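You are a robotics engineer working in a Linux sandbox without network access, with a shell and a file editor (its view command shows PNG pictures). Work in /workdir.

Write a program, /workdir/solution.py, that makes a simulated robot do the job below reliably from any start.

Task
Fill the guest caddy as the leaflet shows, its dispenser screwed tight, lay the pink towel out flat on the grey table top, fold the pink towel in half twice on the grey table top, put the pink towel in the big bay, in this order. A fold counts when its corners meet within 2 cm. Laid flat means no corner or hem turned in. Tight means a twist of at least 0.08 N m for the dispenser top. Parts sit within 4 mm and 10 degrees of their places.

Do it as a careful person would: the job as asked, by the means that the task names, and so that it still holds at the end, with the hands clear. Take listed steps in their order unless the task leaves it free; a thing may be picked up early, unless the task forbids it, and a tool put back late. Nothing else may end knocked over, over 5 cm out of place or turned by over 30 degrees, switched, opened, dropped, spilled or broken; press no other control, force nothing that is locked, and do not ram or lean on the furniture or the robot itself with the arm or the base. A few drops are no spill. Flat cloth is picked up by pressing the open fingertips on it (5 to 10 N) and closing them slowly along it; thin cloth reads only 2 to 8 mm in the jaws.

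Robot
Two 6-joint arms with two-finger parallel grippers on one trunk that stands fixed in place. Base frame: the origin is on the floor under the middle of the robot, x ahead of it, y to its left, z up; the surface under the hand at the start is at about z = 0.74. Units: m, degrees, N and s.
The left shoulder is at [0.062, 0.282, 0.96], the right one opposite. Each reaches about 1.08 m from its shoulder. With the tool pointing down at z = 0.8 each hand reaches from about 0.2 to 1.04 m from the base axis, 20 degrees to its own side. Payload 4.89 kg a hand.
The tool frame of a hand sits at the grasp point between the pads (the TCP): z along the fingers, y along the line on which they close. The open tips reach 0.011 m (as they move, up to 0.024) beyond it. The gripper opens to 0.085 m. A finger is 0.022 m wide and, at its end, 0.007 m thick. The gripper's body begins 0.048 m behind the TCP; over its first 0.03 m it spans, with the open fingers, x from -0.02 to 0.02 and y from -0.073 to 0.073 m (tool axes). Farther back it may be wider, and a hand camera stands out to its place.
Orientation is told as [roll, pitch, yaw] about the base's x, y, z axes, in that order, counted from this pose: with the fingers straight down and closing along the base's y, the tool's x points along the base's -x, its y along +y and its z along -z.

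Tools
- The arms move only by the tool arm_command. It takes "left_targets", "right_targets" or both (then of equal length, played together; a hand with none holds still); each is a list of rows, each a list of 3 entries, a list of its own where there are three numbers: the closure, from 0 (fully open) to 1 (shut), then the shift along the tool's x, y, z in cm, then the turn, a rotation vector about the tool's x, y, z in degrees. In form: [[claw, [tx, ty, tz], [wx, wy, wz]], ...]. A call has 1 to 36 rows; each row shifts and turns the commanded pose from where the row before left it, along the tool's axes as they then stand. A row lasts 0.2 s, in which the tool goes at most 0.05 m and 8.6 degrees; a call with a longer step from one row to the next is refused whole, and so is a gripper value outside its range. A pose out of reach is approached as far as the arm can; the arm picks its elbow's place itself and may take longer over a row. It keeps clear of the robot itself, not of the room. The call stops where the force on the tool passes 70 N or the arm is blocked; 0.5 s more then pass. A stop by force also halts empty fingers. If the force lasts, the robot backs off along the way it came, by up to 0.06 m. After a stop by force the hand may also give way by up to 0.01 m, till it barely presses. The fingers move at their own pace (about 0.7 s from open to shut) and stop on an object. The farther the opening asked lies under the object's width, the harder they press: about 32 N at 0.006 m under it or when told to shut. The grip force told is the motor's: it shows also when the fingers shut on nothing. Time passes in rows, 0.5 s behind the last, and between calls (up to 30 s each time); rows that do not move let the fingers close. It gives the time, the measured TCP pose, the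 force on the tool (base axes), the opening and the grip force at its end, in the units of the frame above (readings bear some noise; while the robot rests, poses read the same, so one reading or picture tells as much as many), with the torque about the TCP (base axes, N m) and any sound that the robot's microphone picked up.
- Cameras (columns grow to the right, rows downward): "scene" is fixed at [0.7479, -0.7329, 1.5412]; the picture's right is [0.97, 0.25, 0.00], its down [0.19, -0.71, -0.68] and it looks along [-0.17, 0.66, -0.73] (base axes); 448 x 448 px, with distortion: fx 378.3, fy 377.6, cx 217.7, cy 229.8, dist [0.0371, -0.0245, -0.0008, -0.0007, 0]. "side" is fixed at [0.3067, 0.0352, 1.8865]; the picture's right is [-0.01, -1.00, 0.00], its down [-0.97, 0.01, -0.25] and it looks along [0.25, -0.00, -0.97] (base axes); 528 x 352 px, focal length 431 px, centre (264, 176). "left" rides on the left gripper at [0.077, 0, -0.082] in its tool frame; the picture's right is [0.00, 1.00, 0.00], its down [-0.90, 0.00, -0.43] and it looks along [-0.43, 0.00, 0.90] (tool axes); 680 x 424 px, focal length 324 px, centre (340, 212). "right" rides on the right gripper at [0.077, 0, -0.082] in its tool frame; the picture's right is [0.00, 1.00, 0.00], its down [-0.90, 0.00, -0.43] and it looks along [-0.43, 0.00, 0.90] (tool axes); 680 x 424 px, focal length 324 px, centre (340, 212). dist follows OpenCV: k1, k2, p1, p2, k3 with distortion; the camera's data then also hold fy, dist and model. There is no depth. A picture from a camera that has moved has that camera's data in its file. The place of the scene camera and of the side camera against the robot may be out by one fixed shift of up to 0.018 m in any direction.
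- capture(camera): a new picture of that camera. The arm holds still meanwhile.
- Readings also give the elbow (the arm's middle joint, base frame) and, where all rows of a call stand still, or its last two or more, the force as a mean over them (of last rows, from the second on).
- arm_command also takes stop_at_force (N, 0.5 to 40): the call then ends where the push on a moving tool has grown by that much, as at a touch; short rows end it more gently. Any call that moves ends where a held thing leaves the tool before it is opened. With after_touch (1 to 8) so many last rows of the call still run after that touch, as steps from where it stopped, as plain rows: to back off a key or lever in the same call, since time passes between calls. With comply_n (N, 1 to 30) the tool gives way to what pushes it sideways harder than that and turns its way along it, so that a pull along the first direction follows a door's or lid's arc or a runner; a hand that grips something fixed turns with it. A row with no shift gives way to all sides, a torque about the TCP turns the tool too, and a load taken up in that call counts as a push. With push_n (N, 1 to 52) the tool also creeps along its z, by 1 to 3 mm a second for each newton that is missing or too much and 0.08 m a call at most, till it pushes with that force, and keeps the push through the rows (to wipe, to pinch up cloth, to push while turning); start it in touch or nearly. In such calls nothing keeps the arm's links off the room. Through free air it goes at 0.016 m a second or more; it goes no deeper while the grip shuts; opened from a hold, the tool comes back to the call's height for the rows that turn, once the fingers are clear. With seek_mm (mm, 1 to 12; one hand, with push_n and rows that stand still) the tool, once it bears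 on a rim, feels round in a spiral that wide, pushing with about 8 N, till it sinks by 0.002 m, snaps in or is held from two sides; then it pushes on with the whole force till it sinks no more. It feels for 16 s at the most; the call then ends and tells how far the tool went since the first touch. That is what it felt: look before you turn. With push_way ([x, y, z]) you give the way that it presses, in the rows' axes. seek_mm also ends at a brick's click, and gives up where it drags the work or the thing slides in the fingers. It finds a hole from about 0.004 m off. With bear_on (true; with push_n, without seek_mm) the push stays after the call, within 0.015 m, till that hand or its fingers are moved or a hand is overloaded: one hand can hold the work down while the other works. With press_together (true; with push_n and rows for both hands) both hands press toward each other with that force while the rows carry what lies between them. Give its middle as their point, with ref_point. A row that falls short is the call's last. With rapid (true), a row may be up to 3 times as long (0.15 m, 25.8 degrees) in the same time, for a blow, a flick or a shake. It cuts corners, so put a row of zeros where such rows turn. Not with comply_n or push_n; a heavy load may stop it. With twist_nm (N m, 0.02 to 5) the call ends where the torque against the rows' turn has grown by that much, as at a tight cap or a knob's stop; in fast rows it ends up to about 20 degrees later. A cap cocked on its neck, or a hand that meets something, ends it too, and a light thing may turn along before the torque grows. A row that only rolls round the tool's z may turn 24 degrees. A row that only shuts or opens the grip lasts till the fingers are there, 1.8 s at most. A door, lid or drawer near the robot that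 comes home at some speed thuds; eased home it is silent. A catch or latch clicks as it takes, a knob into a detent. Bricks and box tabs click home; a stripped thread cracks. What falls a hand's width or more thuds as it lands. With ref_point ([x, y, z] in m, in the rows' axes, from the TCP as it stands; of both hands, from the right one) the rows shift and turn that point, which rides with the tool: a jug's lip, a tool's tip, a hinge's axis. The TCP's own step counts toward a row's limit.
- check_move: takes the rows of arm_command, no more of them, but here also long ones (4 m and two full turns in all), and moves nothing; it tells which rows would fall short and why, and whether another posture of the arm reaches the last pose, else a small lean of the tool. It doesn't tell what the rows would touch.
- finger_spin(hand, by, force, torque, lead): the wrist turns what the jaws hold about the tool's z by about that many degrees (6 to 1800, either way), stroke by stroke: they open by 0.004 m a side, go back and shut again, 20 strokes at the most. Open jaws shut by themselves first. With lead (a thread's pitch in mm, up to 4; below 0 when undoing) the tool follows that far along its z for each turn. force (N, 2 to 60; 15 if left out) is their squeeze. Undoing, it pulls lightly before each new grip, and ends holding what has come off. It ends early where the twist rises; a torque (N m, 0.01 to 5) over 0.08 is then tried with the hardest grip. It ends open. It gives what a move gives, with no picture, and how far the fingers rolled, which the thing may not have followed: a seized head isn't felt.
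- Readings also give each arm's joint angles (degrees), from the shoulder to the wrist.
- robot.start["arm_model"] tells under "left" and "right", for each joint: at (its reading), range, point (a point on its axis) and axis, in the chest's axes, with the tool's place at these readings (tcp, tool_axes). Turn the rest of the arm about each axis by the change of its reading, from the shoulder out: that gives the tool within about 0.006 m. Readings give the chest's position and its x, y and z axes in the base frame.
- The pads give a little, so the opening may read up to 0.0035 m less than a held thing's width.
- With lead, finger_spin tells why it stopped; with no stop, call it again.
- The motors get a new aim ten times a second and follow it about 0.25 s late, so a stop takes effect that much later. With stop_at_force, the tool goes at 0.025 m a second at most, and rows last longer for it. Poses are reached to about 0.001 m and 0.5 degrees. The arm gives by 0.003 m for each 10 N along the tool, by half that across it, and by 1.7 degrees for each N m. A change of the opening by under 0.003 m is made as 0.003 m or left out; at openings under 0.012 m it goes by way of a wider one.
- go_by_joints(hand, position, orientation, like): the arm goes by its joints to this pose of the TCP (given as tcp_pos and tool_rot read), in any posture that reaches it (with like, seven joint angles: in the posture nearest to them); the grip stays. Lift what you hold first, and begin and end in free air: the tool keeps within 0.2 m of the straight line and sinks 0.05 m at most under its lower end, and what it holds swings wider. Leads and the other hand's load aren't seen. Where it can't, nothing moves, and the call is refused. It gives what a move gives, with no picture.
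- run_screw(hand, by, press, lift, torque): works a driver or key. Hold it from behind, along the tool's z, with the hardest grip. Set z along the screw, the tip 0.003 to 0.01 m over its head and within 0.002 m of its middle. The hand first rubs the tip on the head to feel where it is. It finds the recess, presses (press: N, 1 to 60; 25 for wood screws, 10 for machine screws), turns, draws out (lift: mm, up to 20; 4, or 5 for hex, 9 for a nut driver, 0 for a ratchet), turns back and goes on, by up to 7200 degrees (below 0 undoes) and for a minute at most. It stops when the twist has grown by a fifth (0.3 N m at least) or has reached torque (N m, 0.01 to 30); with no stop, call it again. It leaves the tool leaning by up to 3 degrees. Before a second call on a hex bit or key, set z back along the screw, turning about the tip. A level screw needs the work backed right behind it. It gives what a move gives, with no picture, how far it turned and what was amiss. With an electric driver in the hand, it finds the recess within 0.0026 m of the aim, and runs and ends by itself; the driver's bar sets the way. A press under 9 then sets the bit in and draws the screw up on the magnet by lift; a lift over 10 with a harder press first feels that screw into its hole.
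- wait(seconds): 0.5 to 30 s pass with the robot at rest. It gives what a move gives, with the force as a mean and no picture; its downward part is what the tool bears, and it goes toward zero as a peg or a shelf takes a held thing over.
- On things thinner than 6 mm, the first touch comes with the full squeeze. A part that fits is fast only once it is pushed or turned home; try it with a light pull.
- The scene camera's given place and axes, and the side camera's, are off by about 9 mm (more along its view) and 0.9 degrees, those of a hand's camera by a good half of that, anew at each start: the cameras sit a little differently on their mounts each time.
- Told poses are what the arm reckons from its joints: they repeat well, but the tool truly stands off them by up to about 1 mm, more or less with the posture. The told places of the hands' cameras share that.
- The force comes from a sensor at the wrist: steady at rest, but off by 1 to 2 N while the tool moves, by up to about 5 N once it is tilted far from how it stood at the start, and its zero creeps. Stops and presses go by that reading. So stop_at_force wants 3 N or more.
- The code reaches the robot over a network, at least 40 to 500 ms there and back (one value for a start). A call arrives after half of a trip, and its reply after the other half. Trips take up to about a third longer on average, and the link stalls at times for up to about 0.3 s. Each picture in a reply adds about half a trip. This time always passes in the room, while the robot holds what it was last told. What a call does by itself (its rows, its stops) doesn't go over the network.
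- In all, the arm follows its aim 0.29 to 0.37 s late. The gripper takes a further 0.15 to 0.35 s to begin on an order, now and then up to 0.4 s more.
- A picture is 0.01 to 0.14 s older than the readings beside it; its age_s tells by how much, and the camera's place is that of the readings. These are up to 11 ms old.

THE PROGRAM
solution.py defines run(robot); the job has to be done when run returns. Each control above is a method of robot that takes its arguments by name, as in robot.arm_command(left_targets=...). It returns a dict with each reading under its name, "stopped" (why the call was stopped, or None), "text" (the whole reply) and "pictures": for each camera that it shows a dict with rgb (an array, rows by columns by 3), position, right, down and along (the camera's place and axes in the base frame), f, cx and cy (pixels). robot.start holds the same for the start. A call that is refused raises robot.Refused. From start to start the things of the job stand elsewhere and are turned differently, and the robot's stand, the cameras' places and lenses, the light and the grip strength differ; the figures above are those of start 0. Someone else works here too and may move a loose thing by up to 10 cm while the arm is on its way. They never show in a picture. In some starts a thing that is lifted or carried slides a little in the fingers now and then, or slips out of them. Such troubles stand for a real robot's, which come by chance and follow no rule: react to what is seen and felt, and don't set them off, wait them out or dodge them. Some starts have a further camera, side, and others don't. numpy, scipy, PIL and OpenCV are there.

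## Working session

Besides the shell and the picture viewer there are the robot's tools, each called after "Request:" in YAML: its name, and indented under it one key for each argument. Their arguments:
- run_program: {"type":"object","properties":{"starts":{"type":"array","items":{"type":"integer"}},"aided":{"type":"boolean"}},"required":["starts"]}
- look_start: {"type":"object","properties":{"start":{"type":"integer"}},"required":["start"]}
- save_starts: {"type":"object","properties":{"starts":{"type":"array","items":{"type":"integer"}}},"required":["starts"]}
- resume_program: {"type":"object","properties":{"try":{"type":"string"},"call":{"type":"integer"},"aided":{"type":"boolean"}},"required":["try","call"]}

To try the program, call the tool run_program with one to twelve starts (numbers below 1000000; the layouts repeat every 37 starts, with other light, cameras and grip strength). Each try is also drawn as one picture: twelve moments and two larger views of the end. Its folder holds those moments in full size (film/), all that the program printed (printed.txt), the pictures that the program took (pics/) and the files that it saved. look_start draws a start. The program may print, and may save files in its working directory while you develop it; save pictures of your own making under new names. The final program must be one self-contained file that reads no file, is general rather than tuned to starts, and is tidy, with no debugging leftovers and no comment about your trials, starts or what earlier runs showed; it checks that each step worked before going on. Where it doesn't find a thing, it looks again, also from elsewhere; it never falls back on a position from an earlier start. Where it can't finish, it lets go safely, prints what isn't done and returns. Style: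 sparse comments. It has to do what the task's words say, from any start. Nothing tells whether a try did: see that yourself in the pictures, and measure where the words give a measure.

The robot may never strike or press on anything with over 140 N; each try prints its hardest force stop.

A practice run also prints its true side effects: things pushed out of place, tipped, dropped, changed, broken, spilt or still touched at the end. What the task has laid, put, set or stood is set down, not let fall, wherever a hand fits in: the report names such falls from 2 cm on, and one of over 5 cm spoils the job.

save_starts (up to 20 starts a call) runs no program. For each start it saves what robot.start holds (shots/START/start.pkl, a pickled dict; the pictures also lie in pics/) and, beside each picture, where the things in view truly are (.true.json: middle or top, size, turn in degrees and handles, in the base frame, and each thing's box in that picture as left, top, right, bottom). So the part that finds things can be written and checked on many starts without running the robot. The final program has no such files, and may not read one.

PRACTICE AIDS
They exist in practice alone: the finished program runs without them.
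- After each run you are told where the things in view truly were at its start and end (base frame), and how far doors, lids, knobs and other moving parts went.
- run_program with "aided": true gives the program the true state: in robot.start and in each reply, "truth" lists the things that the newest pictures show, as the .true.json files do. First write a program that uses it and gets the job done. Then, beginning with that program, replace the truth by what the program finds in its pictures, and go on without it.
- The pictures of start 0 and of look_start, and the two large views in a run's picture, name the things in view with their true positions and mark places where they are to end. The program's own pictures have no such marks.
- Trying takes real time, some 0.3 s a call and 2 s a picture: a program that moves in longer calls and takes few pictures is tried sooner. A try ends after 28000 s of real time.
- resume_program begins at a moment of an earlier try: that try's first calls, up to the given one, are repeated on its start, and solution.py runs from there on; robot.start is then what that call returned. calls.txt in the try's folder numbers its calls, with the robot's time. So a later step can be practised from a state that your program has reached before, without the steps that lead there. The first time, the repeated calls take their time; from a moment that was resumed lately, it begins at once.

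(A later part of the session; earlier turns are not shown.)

```bash
cd /workdir; cat src/i_fold.py
```

```text
# The least and the greatest size of the towel as it shows after one fold and after two.
PIECE, PACKET = ((0.27, 0.207), (0.296, 0.225)), ((0.138, 0.206), (0.165, 0.229))
SCOOP, STACK, MEET, TRIES = 22, 0.019, 0.0195, 8


def widest(*points):
    return max(norm((a - b)[:2]) for a, b in itertools.combinations(points, 2))


class Folding(Spreading):
    """Folding the towel and putting it away, with both hands on a fold."""

    def rate(self, hand, bite, stations):
        """The cost of a pinch that is to go through the stations, and the room that the arm takes there; or None."""
        try:
            poses = [bite.pose(hand)] + [bite.carried(hand, *s) for s in stations]
        except Failed:
            return None
        poses.append(poses[-1] + (0.06 * UP - 0.03 * stations[-1][1]))
        rolls = [wrap(yaw_of(q.R) - hand.swing(q(0, 0, -0.24))) for q in poses]
        clouds = [q(gripper_cloud(gap)) for q, gap in zip(poses, [bite.opening] + [0.01] * (len(poses) - 3) + [0.035, 0.035])]
        room = min(self.room.clearance(c[c[:, 2] > TABLE + 0.033]) for c in clouds)
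        plain = [rot(np.cross(bite.inward, UP) * bite.tilt)] + [rot(np.cross(w, UP) * bite.recline * share) for _, w, share in stations]
        leans = [angle(q.R[:, 2], R @ -UP) for q, R in zip(poses, plain)]
        eased = any(abs(lean - abs(bite.lean)) > 1 for lean, s in zip(leans[1:], stations) if bite.recline * s[2])
        if np.abs(np.diff(rolls)).max() > 120 or room < 0.002 or eased:
            return None
        cost = max(leans) ** 2 / 500 + np.ptp(leans) / 20 + (max(np.abs(rolls)) / 170) ** 2 + tightness(room, 0.012)
        return cost + (not hand.reaches(poses[-1])), [hand.balls(q) for q in poses]

    def pair(self, ends, way, stations, offset, opening, layers, tilt=0, recline=0):
        """Pinches for the hands at two places, in which the arms manage the stations (middle, way, recline) together."""
        best = (99, None)
        for order in (ends, ends[::-1]):
            choices = [[], []]
            for found, h, p, q in zip(choices, self.hands, order, order[::-1]):
                own = [(m + rz(bearing(w) - bearing(way)) @ (p - q) / 2, w, share) for m, w, share in stations]
                for side, lean in itertools.product((90, -90), (0, 12, 24, 34, -12, -24)):
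                    lean *= np.sign(np.cross(way, UP) @ (p - q))
                    for a, b in itertools.product((1, 0.5) if tilt else (1,), (1, 0.85, 0.7, 0.5, 0) if recline else (1,)):
                        bite = Bite(p, way, way, offset, bearing(way) + side, opening, layers, lean, tilt * a, recline * b)
                        rated = self.rate(h, bite, own)
                        if rated:
                            found.append((bite, rated[0] + 4 * (2 - a - b), rated[1]))
                            break
            for (a, first, one), (b, second, other) in itertools.product(*choices):
                if first + second < best[0]:
                    apart = min(distance(*balls) for balls in zip(one, other))
                    cost = first + second + tightness(apart - 0.018, 0.03)
                    if apart > 0.02 and cost < best[0]:
                        best = (cost, {self.left: a, self.right: b})
                        note = (apart, order is ends)  #D
        if not best[1] and recline:
            return self.pair(ends, way, stations, offset, opening, layers, tilt, recline - np.clip(recline, -30, 30))
        if not best[1]:
            raise Failed('the hands cannot take the towel together')
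        log('pair', best[0], *note, *['%.0f/%.0f/t%.0f/r%.0f' % (wrap(b.yaw), b.lean, b.tilt, b.recline) for b in best[1].values()])  #D
        return best[1]

    def shift(self, ends, way, lifting, laying, *bite):
        """Pinch the cloth at both ends of a line and take that line through stations that end on a surface."""
        self.take(self.pair(ends, way, lifting[1:] + laying[3::2], *bite))
        span = (self.tips(self.left) - self.tips(self.right)) * (1, 1, 0)
        span -= 0.002 * unit(span)
        for k, (stations, step) in enumerate(((lifting[:1], 0.025), (lifting[1:], 0.025), (laying, 0.014))):
            self.carry(*[{h: (m + h.sign * rz(bearing(w) - bearing(way)) @ span / 2, w, share) for h in self.hands}
                         for m, w, share in stations], step=step)
            if k == 0 and self.left.bite.layers > 1 and self.left.gap < 0.0069:
                self.carry(*self.raised(self.hands, -0.022), step=0.012)
                raise Failed('a layer is not in the jaws')
            if len(stations) > 1: peek(self)  #D
        self.release(self.hands, cramped=bite[0] is not None)
        self.hover({})

    def relay(self, ends, way, inside, foot, level, hang, drag, ending, *bite):
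        """Lift the cloth by a line till it hangs free, and lay it down again, trailing along level from the foot."""
        middle = at(sum(ends) / 2 + inside * way, TABLE)
        lifting = [(middle + z * UP, way, 0) for z in (0.03, 0.07, hang + 0.035)] + [(foot + 0.03 * level + (hang + 0.025) * UP, level, 1)]
        path = [(-0.025, hang + 0.01, 1), (0, hang - 0.002, 1), (0.7 * drag, hang - 0.012, 1), (0.7 * drag + 0.35 * hang, 0.8 * hang, 1)]
        path += [(0.7 * drag + 0.7 * hang, 0.48 * hang, ending[0])] + [(hang + drag - back, z, share) for back, z, share in ending[1:]]
        self.shift(ends, way, lifting, [(foot - d * level + z * UP, level, share) for d, z, share in path], *bite)
        self.spot = foot - (drag + hang / 2) * level

    def halve(self, outline, foot, level, length, layers, P):
        """Lift the cloth by its middle line and lay both halves down together, their hems trailing this way."""
        tips = sorted((c.tip for c in outline.four()), key=lambda p: (p - outline.middle) @ np.cross(UP, level))
        ends = [(tips[0] + tips[1]) / 2, (tips[2] + tips[3]) / 2]
        along = unit(ends[1] - ends[0])
        way = np.cross(along, UP)
        ends = [p + s * along + P['bias'] * way for p, s in zip(ends, P['aside'])]
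        hang, drag, low = length / 2 - 0.012, P['drag'], P['low']
        ending = (0.55, (0.3 * drag + 0.07 * hang, 0.17 * hang, 0), (0.2 * drag, low + 0.002, 0), (0, low, 0))
        self.relay(ends, way, 0, foot, level, hang, drag, ending, None, P['open'], layers, 0, P['recline'])

    def top_corners(self, corner):
        """The uppermost, the foremost and the outermost of the layers' corners at this pose, as seen from above."""
        return corner(self.outline(self.left, corner.p, 0.235, corner.p[2], radius=0.2).stack(corner))

    def bottom_corner(self, corner):
        """The lowest layer's corner, as seen from the open side."""
        side = self.outline(self.left, corner.p, 0.27, CLOTH, corner.yaw - 90, (-33, -22, -10), 0.2)
        return side.near(corner, 75) + (0.002, -0.0015, 0) @ corner.R.T

    def unfold(self, corner):
        """Take the folded towel by its uppermost corner, at this pose, and let it fall open."""
        hand, hems = self.left, -corner.R.T[:2]
        choices = [(a, 0.011 * a + 0.02 * b) for a, b in (hems, hems[::-1])]
        self.take({hand: self.handiest(hand, corner.p, unit(hems.sum(axis=0)), -LEFT, choices, V['peel'], corner.p[2])})
        self.carry(*self.raised([hand], 0.04), step=0.02)
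        peek(self)  #D
        self.open_out(hand) if hand.gap < 0.0056 else self.drop()

    def spine(self, packet, opening):
        """Where to scoop the packet up: the ends of its back, the way to its hems, how deep the hold is, and how much then hangs."""
        pose, half = packet.box()
        way = pose.R[:, 0]
        ends = [at(pose.p - half[0] * way, TABLE) + s * (half[1] - 0.028) * pose.R[:, 1] for s in (1, -1)]
        deep = opening * math.cos(math.radians(SCOOP)) - 0.004
        return ends, way, deep, 2 * half[0] - deep + 0.008

    def square(self, packet, foot):
        """Lift the packet by its back and lay it down again, which draws its lowest layer forward."""
        ends, way, deep, hang = self.spine(packet, V['sqo'])
        ending = (1, (0, 0.036, 1), (0.004, 0.026, 0.4), (0.007, 0.02, 0))
        self.relay(ends, way, deep, foot, AWAY, hang, 0.035, ending, -0.004 * way, V['sqo'], 4, SCOOP, V['sq'])

    def stow(self, packet, opening):
        """Lift the packet by its back, turn it, and draw it over the caddy's wall into the bay."""
        room, (ends, way, deep, hang) = self.room, self.spine(packet, opening)
        turned, middle, wall = -room.caddy.R[:, 1], sum(ends) / 2 + deep * way, room.caddy(0, -0.1335, 0)
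        high, above, turn = (hang + 0.035) * UP, wall + 0.06 * turned, wrap(bearing(turned) - bearing(way))
        lifting = [(middle + d * way + z, way, 0) for d, z in ((0, 0.03 * UP), (0.02, 0.07 * UP), (0.04, high))]
        lifting += [((1 - t) * (middle + 0.04 * way) + t * above + high, rz(t * turn) @ way, 0) for t in (0.33, 0.67, 1)]
        path = ((-0.045, hang + 0.02, 1), (-0.02, hang + 0.012, 1), (0.015, hang + 0.012, 1), (0.55 * hang, 0.02 + 0.65 * hang, 1), (hang, 0.052, 1),
                (hang + 0.026, 0.044, 1), (hang + 0.022, 0.033, 0.4), (hang + 0.018, 0.026, 0))
        self.shift(ends, way, lifting, [(wall - d * turned + z * UP, turned, share) for d, z, share in path], -0.004 * way, opening, 4, SCOOP, V['bay'])

    def in_bay(self):
        """The pose of the packet's open corner in the bay, and how far its back lies from the wall."""
        caddy, z = self.room.caddy, TABLE + FLOOR + STACK
        towel = self.outline(self.left, caddy(0, BAY_Y - 0.02, 0), 0.4, z, radius=0.3)
        points = caddy.inverse()(towel.points)
        inside = (np.abs(points[:, :2] - (0, BAY_Y)) < (0.135, 0.101)).all(axis=1)
        log('stowed', inside.mean(), towel.share, points.min(axis=0), points.max(axis=0))  #D
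        if inside.mean() < 0.85 or not 0.22 < towel.share < 0.34:
            raise Failed('the towel does not lie in the bay')
        corner = towel.tip(caddy.R @ heading(-45)).tip + caddy.R @ (-0.003, 0.006, 0)
        return Pose(corner, caddy.R @ rz(-90)), max(0, BAY_Y + 0.089 - np.median(points[(points[:, 0] > 0.03) & (points[:, 0] < 0.09) & (points[:, 1] > 0), 1]))

    def jog(self, top, slack):
        """With a finger in the bay, push the hems that stand out back to the line of the uppermost one."""
        hand, caddy = self.left, self.room.caddy
        x, y, _ = caddy.inverse()(top)
        start = caddy(x - 0.035, BAY_Y - 0.087 - 0.025, FLOOR + 0.0015 + tip_reach(0.05))
        R = hand.eased(start, tool(caddy.yaw), caddy.R[:, 1])
        start += (-UP - R[:, 2]) * tip_reach(0.05)
        self.hover({hand: (Pose(start + 0.04 * UP, R), claw_for(0.05))})
        self.body.go(hand, (start,), step=0.005, stop_at_force=4)
        show(self.body, 'jog', hand, start)  #D
        way = min(0.036, y + slack - (BAY_Y - 0.087 + 0.009) - V['short']) * caddy.R[:, 1]
        self.body.go(hand, (hand.p + way,), (None,), step=0.004, stop_at_force=4)
        show(self.body, 'jog', hand, start); peek(self)  #D
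        self.body.go(hand, (hand.p - 0.006 * unit(way),), (hand.p - 0.006 * unit(way) + 0.05 * UP,), step=0.02)

    def behold(self, folds):
        """The whole outline of the folded towel, looked for from farther off if it is not where it was laid."""
        z = CLOTH + 0.004 * folds
        try:
            towel = self.outline(self.right, self.spot, 0.56 - 0.1 * folds, z)
        except Failed:
            towel = None
        if not (towel and towel.whole):
            self.spot = self.outline(self.right, self.centre, 0.56, z).middle
            towel = self.outline(self.right, self.spot, 0.58 - 0.1 * folds, z)
        return towel

    def open_corner(self, towel, height):
        """The pose of the folded towel's far left corner."""
        pose = towel.box()[0]
        return Pose(at(towel.tip(pose.R @ heading(45)).tip - pose.R @ (0.006, 0.003, 0), TABLE + height), pose.R)

    def fold(self, foot):
        """Lay the towel flat and fold it twice; returns the packet."""
        x, y, _ = self.centre
        self.halve(self.spread(), vec(x, y + 0.18, TABLE), LEFT, LONG, 1, V['f1'])
        towel = self.behold(1)
        for _ in range(2):
            if not towel.is_oblong(*PIECE):
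                break
            try:
                self.halve(towel, foot, AWAY, SHORT, 2, V['f2'])
                return self.behold(2)
            except Failed as trouble:
                print(f'towel: {trouble}')
                log('FAILED', trouble)  #D
                self.drop(in_place=True)
            towel = self.behold(1)
        if towel.share < 0.6:
            self.loose = self.open_corner(towel, 0.006)
        raise Failed('the first fold does not lie well')

    def trim(self, packet, foot, enough):
        """Lay the packet anew as long as that may bring its corners together; returns it and how far they are apart."""
        for k in range(4):
            if not packet.is_oblong(*PACKET):
                raise Failed('the second fold does not lie well')
            corner = self.open_corner(packet, STACK)
            top, front, side = self.top_corners(corner)
            bottom = self.bottom_corner(corner)
            apart, self.loose = widest(top, front, side, bottom), Pose(top, corner.R)
            log('APART table', k, apart * 1000, (corner.inverse()([top, front, side, bottom])[:, :2] * 1000).round(), true_corners())  #D
            if apart < enough or k == 3 or widest(top, front) > enough + 0.006 or (front - bottom) @ corner.R[:, 0] < 0.007:
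                return packet, apart
            self.loose = None
            self.square(packet, foot - 0.015 * AWAY)
            packet = self.behold(2)

    def put_in(self, packet, enough):
        """Stow the packet and even up its hems; returns how far its corners are apart then."""
        self.loose = None
        for view in self.views(self.left, self.room.caddy(0, BAY_Y - 0.03, 0), 0.3):
            self.track_caddy(self.left, view)
        self.stow(packet, V['sto'])
        for k in range(3):
            corner, slack = self.in_bay()
            top, front, side = self.top_corners(corner)
            apart, self.loose = widest(top, front, side), Pose(top, corner.R)
            log('APART bay', k, apart * 1000, (corner.inverse()([top, front, side])[:, :2] * 1000).round(), slack, true_corners())  #D
            if apart < enough or k == 2:
                return apart
            self.jog(top, slack)

    def put_away(self):
        """Lay the towel flat, fold it twice and stow it; whenever its corners do not meet, open it and begin anew."""
        self.loose = None
        foot = vec(min(self.far - 0.03, max(self.centre[0] + 0.15, 0.66)), self.centre[1] + 0.04, TABLE)
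        for left in range(TRIES, 0, -1):
            if NOW[0] > V.get('limit', 1e9): break  #D
            attempt(left)  #D
            try:
                self.reopen()
                packet, apart = self.trim(self.fold(foot), foot, MEET)
                if apart < MEET or left == 1:
                    apart = max(apart, self.put_in(packet, MEET))
                    if apart < MEET + V.get('never', 0):
                        return
                raise Failed(f'its corners lie {apart * 1000:.0f} mm apart')
            except Failed as trouble:
                print(f'towel: {trouble}')
                log('FAILED', trouble)  #D
                self.drop()
        raise Failed('the towel is not folded well and in the bay')

    def reopen(self):
        try:
            if self.loose:
                self.unfold(self.loose)
        except Failed as trouble:
            print(f'towel: {trouble}')
            log('FAILED', trouble)  #D
            self.drop()
        self.loose = None
```

```bash
cd /workdir; cat src/h_towel.py
```

```text
AWAY, LEFT = vec(1, 0, 0), vec(0, 1, 0)
HANG, ZONE = 0.235, 0.47
HEM, ASIDE, BITE = 0.008, 0.018, 0.044


class Bite:
    """A pinch near a tip of the cloth, which lies this way from it.

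    At an edge the outer finger starts at the offset and closes inward; with no offset both close on the tip itself.
    The tool may lean about the closing line, tilt so that the outer finger scoops under a thick edge,
    and recline as it lays the cloth down, so that the layers do not shear.
    """

    def __init__(self, tip, way, inward, offset, yaw, opening, layers=1, lean=0, tilt=0, recline=0, level=TABLE):
        self.tip, self.inward, self.offset, self.yaw, self.lean, self.tilt = tip, inward, offset, yaw, lean, tilt
        self.twist, self.opening, self.layers, self.recline, self.level = yaw - bearing(way), opening, layers, recline, level

    @property
    def travel(self):
        """The tool's way while it closes."""
        return rot(np.cross(UP, self.inward) * self.tilt) @ self.inward * self.opening / 2 * (self.offset is not None)

    def pose(self, hand):
        height = 0.0035 * self.layers + 0.006 + abs(self.lean) / 6000 - self.travel[2] / 2
        tips = at(self.tip if self.offset is None else self.tip + self.offset + self.travel, self.level + height)
        R = rot(np.cross(self.inward, UP) * self.tilt) @ rot(self.inward * self.lean) @ tool(self.yaw)
        R = hand.eased(tips + 0.02 * UP, R, self.inward)
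        return Pose(tips - R[:, 2] * tip_reach(self.opening), R)

    def carried(self, hand, tips, way, share=0):
        """The tool's pose when the cloth leaves the jaws this way, with a share of its recline."""
        R = rot(np.cross(way, UP) * self.recline * share) @ rot(way * self.lean) @ tool(bearing(way) + self.twist)
        R = hand.eased(tips - R[:, 2] * tip_reach(0), R)
        return Pose(tips + abs(self.lean) / 6000 * UP - R[:, 2] * tip_reach(0), R)


class Handling(Job):
    """Looking at, pinching and carrying cloth."""

    def tips(self, hand):
        return hand.pose(0, 0, tip_reach(hand.gap))

    def holds(self, hand):
        return hand.claw > 0.99 and hand.gap > 0.001

    def way(self, hand):
        """The way that the cloth leaves the jaws."""
        return heading(yaw_of(hand.R) - hand.bite.twist)

    def carry(self, *stations, step=0.04):
        """Take hands through stations, each {hand: (finger tips, way that the cloth leaves the jaws)}."""
        paths, last = {h: [] for h in stations[0]}, {h: h.pose for h in stations[0]}
        for station in stations:
            goals = {h: h.bite.carried(h, *place) for h, place in station.items()}
            shares = (0.5, 1) if max(norm(rotvec(last[h].R.T @ q.R)) for h, q in goals.items()) > 40 else (1,)
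            for h, q in goals.items():
                paths[h] += [(s.p, s.R) for s in h.sweep(last[h], q, shares)]
            last = goals
        stop = self.body.play(paths, step=step)
        if 'held thing' in (stop or '') and min(h.gap for h in paths) > 0.002:
            log('carry on', stop[:80])  #D
            nearest = np.argmin(sum(np.linalg.norm([p for p, _ in path] - h.p, axis=1) for h, path in paths.items()))
            stop = self.body.play({h: path[nearest:] for h, path in paths.items()}, step=step)
        for h in paths: show(self.body, 'carry', h, last[h].p)  #D
        if stop or min(h.gap for h in paths) < 0.001:
            raise Failed(f'the towel was lost or caught ({stop})')

    def raised(self, hands, *heights):
        """Stations straight above the hands."""
        return [{h: (self.tips(h) + z * UP, self.way(h)) for h in hands} for z in heights]

    def hover(self, goals):
        """Take hands to poses through the free air over the table; an idle hand makes way."""
        for h in self.hands:
            if h not in goals and not self.holds(h) and norm(h.p - self.rest(h).p) > 0.02:
                goals[h] = (self.rest(h), 0.0)
        paths = {}
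        for h, (goal, claw) in goals.items():
            level = max(min(h.p[2], goal.p[2]), TABLE + (0.14 if norm((goal.p - h.p)[:2]) > 0.06 else 0))
            crossing = max(h.p[1], goal.p[1]) > self.room.caddy.p[1] - 0.02
            paths[h] = [(at(q.p, max(q.p[2], level, TABLE + 0.23 * (crossing and q.p[1] > self.room.caddy.p[1] - 0.17))), q.R, claw)
                        for q in h.sweep(h.pose, goal, (0, 0.33, 0.67, 1))] + [(goal.p, goal.R)]
        stop = self.body.play(paths) if paths else None
        if stop == FELL_SHORT:
            stop = [self.body.play({h: paths[h][1:]}) for h in sorted(paths, key=lambda h: h.p[0]) * 2][-1]
        if stop:
            raise Failed(f'the arm stopped on its way ({stop})')

    def outline(self, hand, target, distance, z=CLOTH, yaw=0, pitches=(16, 6, -4, 26, -14, -24), radius=0.6):
        """Look down on the towel; the target appears just above the fingers."""
        poses = [aimed(at(target, TABLE) + 0.21 * distance * heading(yaw), tool(yaw, pitch), distance) for pitch in pitches]
        self.hover({hand: (next((q for q in poses if hand.reaches(q)), poses[2]), 0.0)})
        outline = Outline(self.look(hand), z, target, radius)
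        towel_log(outline)  #D
        return outline

    def can_pinch(self, hand, bite):
        try:
            pose = bite.pose(hand)
        except Failed:
            return False
        cloud = pose(gripper_cloud(bite.opening))
        return (self.room.clearance(cloud[cloud[:, 2] > TABLE + 0.02]) > 0.002
                and (not self.holds(self.other(hand)) or self.body.apart({hand: pose + 0.06 * UP}) > 0.02))

    def handiest(self, hand, tip, way, later, choices, opening, level=TABLE):
        """Of the choices (way to close, offset), the best pinch for cloth that is to lie another way later; or None."""
        bites = [Bite(tip, way, inward, offset, bearing(inward) + side, opening, level=level) for inward, offset in choices for side in (90, -90)]
        bites.sort(key=lambda b: wrap(b.yaw - hand.swing(tip)) ** 2 + 2 * wrap(bearing(later) + b.twist + 15 * hand.sign) ** 2)
        return next((b for b in bites if self.can_pinch(hand, b)), None)

    def bite(self, hand, corner, later, partner=None):
        """A pinch at a corner. Cloth buckles best along a hem; if possible, that toward a partner corner."""
        hems = [rz(turn) @ corner.inward for turn in (45, -45)]
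        choices = [(a, HEM * a + ASIDE * b) for a, b in (hems, hems[::-1])]
        first = [] if partner is None else [max(choices, key=lambda c: c[0] @ (partner - corner.tip))]
        return (self.handiest(hand, corner.tip, corner.inward, later, first, BITE)
                or self.handiest(hand, corner.tip, corner.inward, later, choices, BITE))

    def close(self, bites, press):
        """Shut the pressed fingers slowly; cloth that buckles away from a pad may interrupt that."""
        for _ in range(5):
            shares = np.r_[np.linspace(0, 1, math.ceil(max(h.gap for h in bites) / 0.0052) + 1)[1:], 1, 1]
            stop = self.body.play({h: [(h.p + t * b.travel * h.gap / b.opening, None, claw_for((1 - t) * h.gap)) for t in shares]
                                   for h, b in bites.items()}, push_n=press)
            if stop: log('close', stop[:60], [h.gap for h in bites])  #D
            if 'held thing' not in (stop or ''):
                break
        return stop

    def pinch(self, bites):
        """Press the open finger tips on the cloth and close them along it; returns the hands that missed."""
        starts = {h: b.pose(h) for h, b in bites.items()}
        press = max(10 if b.layers > 1 else 7 if b.level == TABLE else V['top'] for b in bites.values())
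        self.hover({h: (q + 0.03 * UP, claw_for(bites[h].opening)) for h, q in starts.items()})
        self.body.play({h: [(q.p,)] for h, q in starts.items()}, step=0.005, stop_at_force=16)
        stop = self.body.play({h: [(None,)] * 6 for h in bites}, push_n=press)
        stop = stop or self.close(bites, press)
        for h, b in bites.items():
            h.bite = b
            show(self.body, 'pinch %.0f c%d' % (b.opening * 1000, which(b.tip)), h, starts[h].p); log('  at', h.side[0], self.tips(h) * 1000)  #D
        missed = [h for h, b in bites.items() if stop or not 0.0007 + 0.0015 * b.layers < h.gap < 0.01 + 0.005 * b.layers]
        if missed:
            self.release(missed)
        return missed

    def take(self, bites):
        """Pinch up the cloth; a hand that misses looks again and bites wider."""
        if not all(bites.values()):
            raise Failed('the cloth is out of reach')
        for _ in range(3):
            bites = {h: bites[h] for h in self.pinch(bites)}
            if not bites:
                return
            for h, b in bites.items():
                b.opening = min(b.opening + 0.009, 0.08)
                if b.offset is not None and b.layers == 1:
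                    corners = self.outline(h, b.tip + 0.02 * AWAY, 0.28).corners
                    b.tip = min([c.tip for c in corners if norm(c.tip - b.tip) < 0.04] or [b.tip], key=lambda p: norm(p - b.tip))
                    b.offset = b.offset + 0.003 * b.inward
        raise Failed('the cloth could not be pinched')

    def release(self, hands, cramped=False):
        """Open by the outer finger as far as there is room, so that the pinched ridge falls flat, and lift off."""
        paths = {}
        for h in hands:
            wider = 0.022 if cramped else h.bite.opening - h.gap
            out = unit(at(h.R[:, 1], 0)) * np.sign(wrap(h.bite.yaw - bearing(h.bite.inward))) * wider / 2
            away = (((1, 0.02), (1, 0.06), (1, 0.06)) if cramped else ((1.3, 0.02), (1.4, 0.06), (1.4, 0.06))
                    if h.bite.offset is not None else ((1.5, 0.004), (1.9, 0.012), (1.9, 0.06)))
            cloud = h.pose(gripper_cloud(round(h.gap + wider, 3)))
            share = next((s for s in (1, 0.6, 0.2, -0.3) if self.room.leeway(cloud + s * away[0][0] * out + 0.002 * UP) > 0.001), -0.6)
            if share < 1: log('release', h.side, share)  #D
            paths[h] = [(h.p + t * share * out, None, claw_for(h.gap + t * wider)) for t in (0.25, 0.5, 0.75, 1, 1, 1)]
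            paths[h] += [(h.p + t * share * out + z * UP,) for t, z in away]
        self.body.play(paths, step=0.021)

    def drop(self, in_place=False):
        """Set down what is still held of the towel, drawn out so that a corner shows, or in place if it lies there already."""
        held, c = [h for h in self.hands if self.holds(h)], self.centre
        if held and in_place and max(self.tips(h)[2] for h in held) < TABLE + 0.035:
            self.release(held)
            held = []
        if len(held) == 2:
            self.release([self.right])
        self.hover({})
        if held:
            hand, way = held[0], -held[0].sign * LEFT
            self.carry(*self.raised([hand], 0.03), *[{hand: (c + d * way + z * UP, way)} for d, z in
                                                     ((0.1, 0.36), (0.17, 0.36), (0.14, 0.28), (0.02, 0.15), (-0.13, 0.025))])
            self.release([hand])

    def nudge(self, hand, face, way, shift):
        """Slide a thing along by pushing on its face with the flanks of both fingers."""
        p = face - 0.011 * way + (0.003 + tip_reach(0.085)) * UP
        R = hand.eased(p, tool(bearing(way) % 180), AWAY)
        self.hover({hand: (Pose(p - 0.008 * way + 0.04 * UP, R), 0.0)})
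        self.body.go(hand, (p - 0.008 * way,), step=0.014)
        self.body.go(hand, (p + shift * way,), step=0.005, stop_at_force=25)
        show(self.body, 'nudge', hand)  #D
        moved = (hand.p - p) @ way * way
        self.body.go(hand, (hand.p - 0.006 * way,), (hand.p - 0.006 * way + 0.06 * UP,))
        return moved

    def free_band(self):
        """The levels y between which the table is free of the board and the caddy."""
        return self.room.board(0, 0.085, 0)[1], self.room.caddy(vec(-1, 1)[:, None] * (0.13, 0, 0) - (0, 0.14, 0))[:, 1].min()

    def ease_caddy(self):
        """Where the towel would be cramped, slide the empty caddy aside a little; returns whether it did."""
        room, (low, high) = self.room, self.free_band()
        shift = min(ZONE - 0.03 - high + low, 0.035)
        if shift > 0.008:
            room.caddy += self.nudge(self.left, room.caddy(0, 0.0446, FLOOR + 0.005), room.caddy.R[:, 1], shift)
        return shift > 0.008

    def make_room(self):
        """Slide the board aside a little and mark out where the towel is to lie."""
        room, (low, high) = self.room, self.free_band()
        shift = min(ZONE - high + low, 0.04)
        if shift > 0.008:
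            room.board = Pose(room.board.p + self.nudge(self.right, room.board(0, 0.085, 0), -room.caddy.R[:, 1], shift), room.caddy.R)
        low, high = self.free_band()
        self.near, self.far = room.caddy.p[0] - 0.18, room.caddy.p[0] + 0.15
        if room.leaflet:
            foot = room.leaflet(np.linspace(-0.21, 0.21, 15)[:, None] * LEFT)
            self.far = min(foot[foot[:, 1] < high + 0.02, 0], default=self.far)
        x = min(self.far - SHORT / 2 - 0.045, max(0.49, (self.near + self.far) / 2))
        self.centre = vec(x, min(max((low + high) / 2, high - ZONE / 2), high - LONG / 2 - 0.016), TABLE)
        log('zone', self.near, self.far, low, high, self.centre, shift)  #D


class Spreading(Handling):
    """Laying the towel out flat."""

    def stretch(self):
        """Draw the hands apart till the cloth between them is taut; returns its length."""
        n = min(34, int((0.49 - norm(self.tips(self.left) - self.tips(self.right))) / 0.007))
        rows = {h.side + '_targets': [[1.0, (h.R.T @ LEFT * h.sign * d).tolist(), [0, 0, 0]] for d in [0.35] * max(n, 1) + [-0.4]] for h in self.hands}
        self.body.call('arm_command', **rows, stop_at_force=3.5, after_touch=1)
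        if min(h.gap for h in self.hands) < 0.001:
            raise Failed('the towel slipped')
        return norm(self.tips(self.left) - self.tips(self.right))

    def lift(self, x, z, ways):
        """Raise the two held corners side by side and pull the cloth between them taut."""
        apart = np.clip(norm(self.tips(self.left) - self.tips(self.right)), 0.26, 0.39)
        self.carry({h: (self.tips(h) + 0.05 * UP - h.sign * 0.005 * LEFT, self.way(h)) for h in self.hands},
                   {h: (vec(x, self.centre[1] + h.sign * apart / 2, z), way) for h, way in zip(self.hands, ways)})
        return self.stretch()

    def drape(self, start, end, hang, ways, low):
        """Lay the hanging cloth down so that it trails from the level x = start to the hands at x = end."""
        s = np.sign(end - start)
        path = [(start, hang + 0.02), (start + s * 0.035, hang - 0.015), (end - s * 0.4 * hang, 0.45 * hang + low),
                (end - s * 0.035, 0.02 + low), (end - s * 0.01, low + 0.002), (end, low)]
        aside = min(0, self.free_band()[1] - 0.03 - self.tips(self.left)[1])
        self.carry(*[{h: (vec(x, self.tips(h)[1] + aside, TABLE + z), way) for h, way in zip(self.hands, ways)} for x, z in path], step=0.025)

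    def lay_edge(self, s):
        """With the corners of a long edge in the hands, lift the towel and lay it out; s = 1 lays away from the robot."""
        ways = [unit(vec(-s, -h.sign, 0)) for h in self.hands]
        start = np.clip(self.centre[0] - s * (SHORT / 2 + 0.07), max(self.near - 0.03, 0.24), self.far)
        end = min(start + s * max(0.255, SHORT / 2 - 0.035 + abs(self.centre[0] - start)), self.far - 0.05)
        length = self.lift(start, TABLE + HANG + 0.05, ways)
        log('edge length', length, [round(wrap(h.bite.twist + bearing(w), 180)) for h, w in zip(self.hands, ways)])  #D
        peek(self)  #D
        self.drape(start, end, HANG, ways, 0.008)
        self.release(self.hands)

    def let_corner_go(self, hand):
        way = -hand.sign * LEFT
        self.carry({hand: (at(self.tips(hand), TABLE + 0.012) + 0.035 * way, way)})
        self.release([hand])

    def first_corner(self, heap):
        """Pinch a corner that stands out from the heap, with whichever hand suits; returns that hand."""
        options = [(heap.awkwardness(c, heading(55 * h.sign)) + 1.5 * (h is self.right) + sum(0.7 for p in self.bitten if norm(p - c.tip) < 0.03), h, c)
                   for h in self.hands for c in heap.corners + [heap.tip(heading(a)) for a in range(0, 360, 60)]]
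        for _, hand, corner in sorted(options, key=lambda o: o[0]):
            bite = self.bite(hand, corner, -hand.sign * LEFT)
            if bite:
                self.bitten.append(corner.tip)
                self.take({hand: bite})
                return hand
        raise Failed('no corner is within reach')

    def trail(self, hand):
        """Hang the towel from the held corner and drag it till a clean corner trails behind; returns that."""
        way, c = -hand.sign * LEFT, self.centre
        for turn in (0, 45, -45):
            self.hover({})
            self.carry(*self.raised([hand], 0.03, 0.1), {hand: (c + 0.15 * way + 0.51 * UP, rz(turn) @ way)})
            if turn:
                beat = (hand.R.T @ (7.5 * UP - 6 * way))
                self.body.call('arm_command', **{hand.side + '_targets': [[1.0, (beat * s).tolist(), [0, 0, 0]] for s in (1, -1, 0) * 3 + (0,)]}, rapid=True)
            self.carry(*[{hand: (c + way * d + z * UP, rz(turn) @ way)} for d, z in ((0.13, 0.46), (0.07, 0.41), (-0.1, 0.34), (-0.27, 0.27))])
            outline = self.outline(self.other(hand), c + 0.06 * way, 0.36)
            last = outline.tip(way)
            log('last', norm(last.tip - self.tips(hand)))  #D
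            if norm(last.tip - self.tips(hand)) < 0.335:
                raise Failed('what is held is no corner')
            corners = [q for q in outline.corners if (last.tip - q.tip) @ way < 0.09 and (q.tip - self.tips(hand)) @ way > 0.19]
            corner = min(corners + [last], key=lambda q: q.fault + (last.tip - q.tip) @ way / 0.2 + angle(q.inward, -way) / 200)
            log('trailing', corner.tip, corner.fault, norm(corner.tip - self.tips(hand)))  #D
            if corner.fault < 1.15:
                break
        return corner

    def open_out(self, hand):
        """From any corner in this hand: get hold of a long edge, if need be by way of a diagonal, and lay that out."""
        c, ways = self.centre, (-LEFT, LEFT)
        other, corner = self.other(hand), self.trail(hand)
        self.take({other: self.bite(other, corner, hand.sign * LEFT)})
        s = np.sign(np.cross(self.tips(hand) - corner.tip, corner.inward)[2]) * hand.sign
        length = self.lift(c[0], TABLE + 0.28, ways)
        log('diagonal', length, s)  #D
        peek(self)  #D
        if length < 0.398:
            return self.lay_edge(s)
        start = min(self.far - 0.035, c[0] + 0.15)
        self.drape(start, start - 0.25, 0.21, ways, 0.045)
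        self.take_flap(vec(start - 0.11, c[1], 0))

    def take_flap(self, flaps):
        """Of the towel doubled along its diagonal, take the upper flap by its long edge and lay it out."""
        hand = self.left
        self.let_corner_go(hand)
        outline = self.outline(hand, flaps + 0.07 * LEFT - 0.03 * AWAY, 0.38)
        if outline.right_flap_on_top():
            log('right flap')  #D
            corner = self.outline(hand, flaps + (-0.09, 0.16, 0), 0.3).tip(heading(115))
            self.take({hand: self.bite(hand, corner, unit(vec(-1, -1, 0)), corner.tip + heading(-70))})
            hand = self.right
            self.let_corner_go(hand)
            outline = self.outline(hand, flaps - 0.05 * LEFT, 0.33)
        held = self.tips(self.other(hand))
        tips = [c for c in outline.corners if c.inward[0] < -0.6 and c.fault < 3] or [outline.tip(heading(18 * hand.sign))]
        corner = min(tips, key=lambda c: abs(norm(c.tip - held) - 0.36))
        self.take({hand: self.bite(hand, corner, unit(vec(-1, -hand.sign, 0)), held)})
        self.lay_edge(1)

    def take_long_edge(self, outline, last):
        """Pinch two corners that bound a long edge, rather not that held last; returns which way to lay it, or 0."""
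        pairs, slack = [], 1.8 if outline.share > 0.75 else 1
        for a in outline.corners:
            for b in outline.corners:
                along = a.tip - b.tip
                off = abs(angle(a.inward, -along) - 45) + abs(angle(b.inward, along) - 45)
                if (along[1] > 0.25 and abs(norm(along) - LONG) < 0.023 * slack and max(a.fault, b.fault) < 1.4 * slack and off < 28 * slack
                        and np.cross(along, a.inward)[2] * np.cross(along, b.inward)[2] > 0):
                    pairs.append((a.fault + b.fault + off / 20 + abs(norm(along) - LONG) / 0.01 + 1.5 * last * -a.inward[0], a, b))
        for _, a, b in sorted(pairs, key=lambda p: p[0]):
            s = np.sign(np.cross(a.tip - b.tip, a.inward)[2])
            bites = {h: self.bite(h, c, vec(-s, -h.sign, 0), d.tip) for h, c, d in zip(self.hands, (a, b), (b, a))}
            if all(bites.values()):
                self.take(bites)
                return s
        return 0

    def spread(self):
        """Work on the towel till it lies flat; returns its outline."""
        self.bitten, s = [], 0
        for _ in range(10):
            try:
                outline = self.outline(self.right, self.centre, 0.52)
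                if outline.is_flat():
                    return outline
                if NOW[0] > V.get('limit', 1e9): break  #D
                s = outline.share > 0.55 and self.take_long_edge(outline, s)
                self.lay_edge(s) if s else self.open_out(self.first_corner(outline))
            except Failed as trouble:
                print(f'towel: {trouble}')
                log('FAILED', trouble)  #D
                self.drop()
        raise Failed('it does not lie flat')
```

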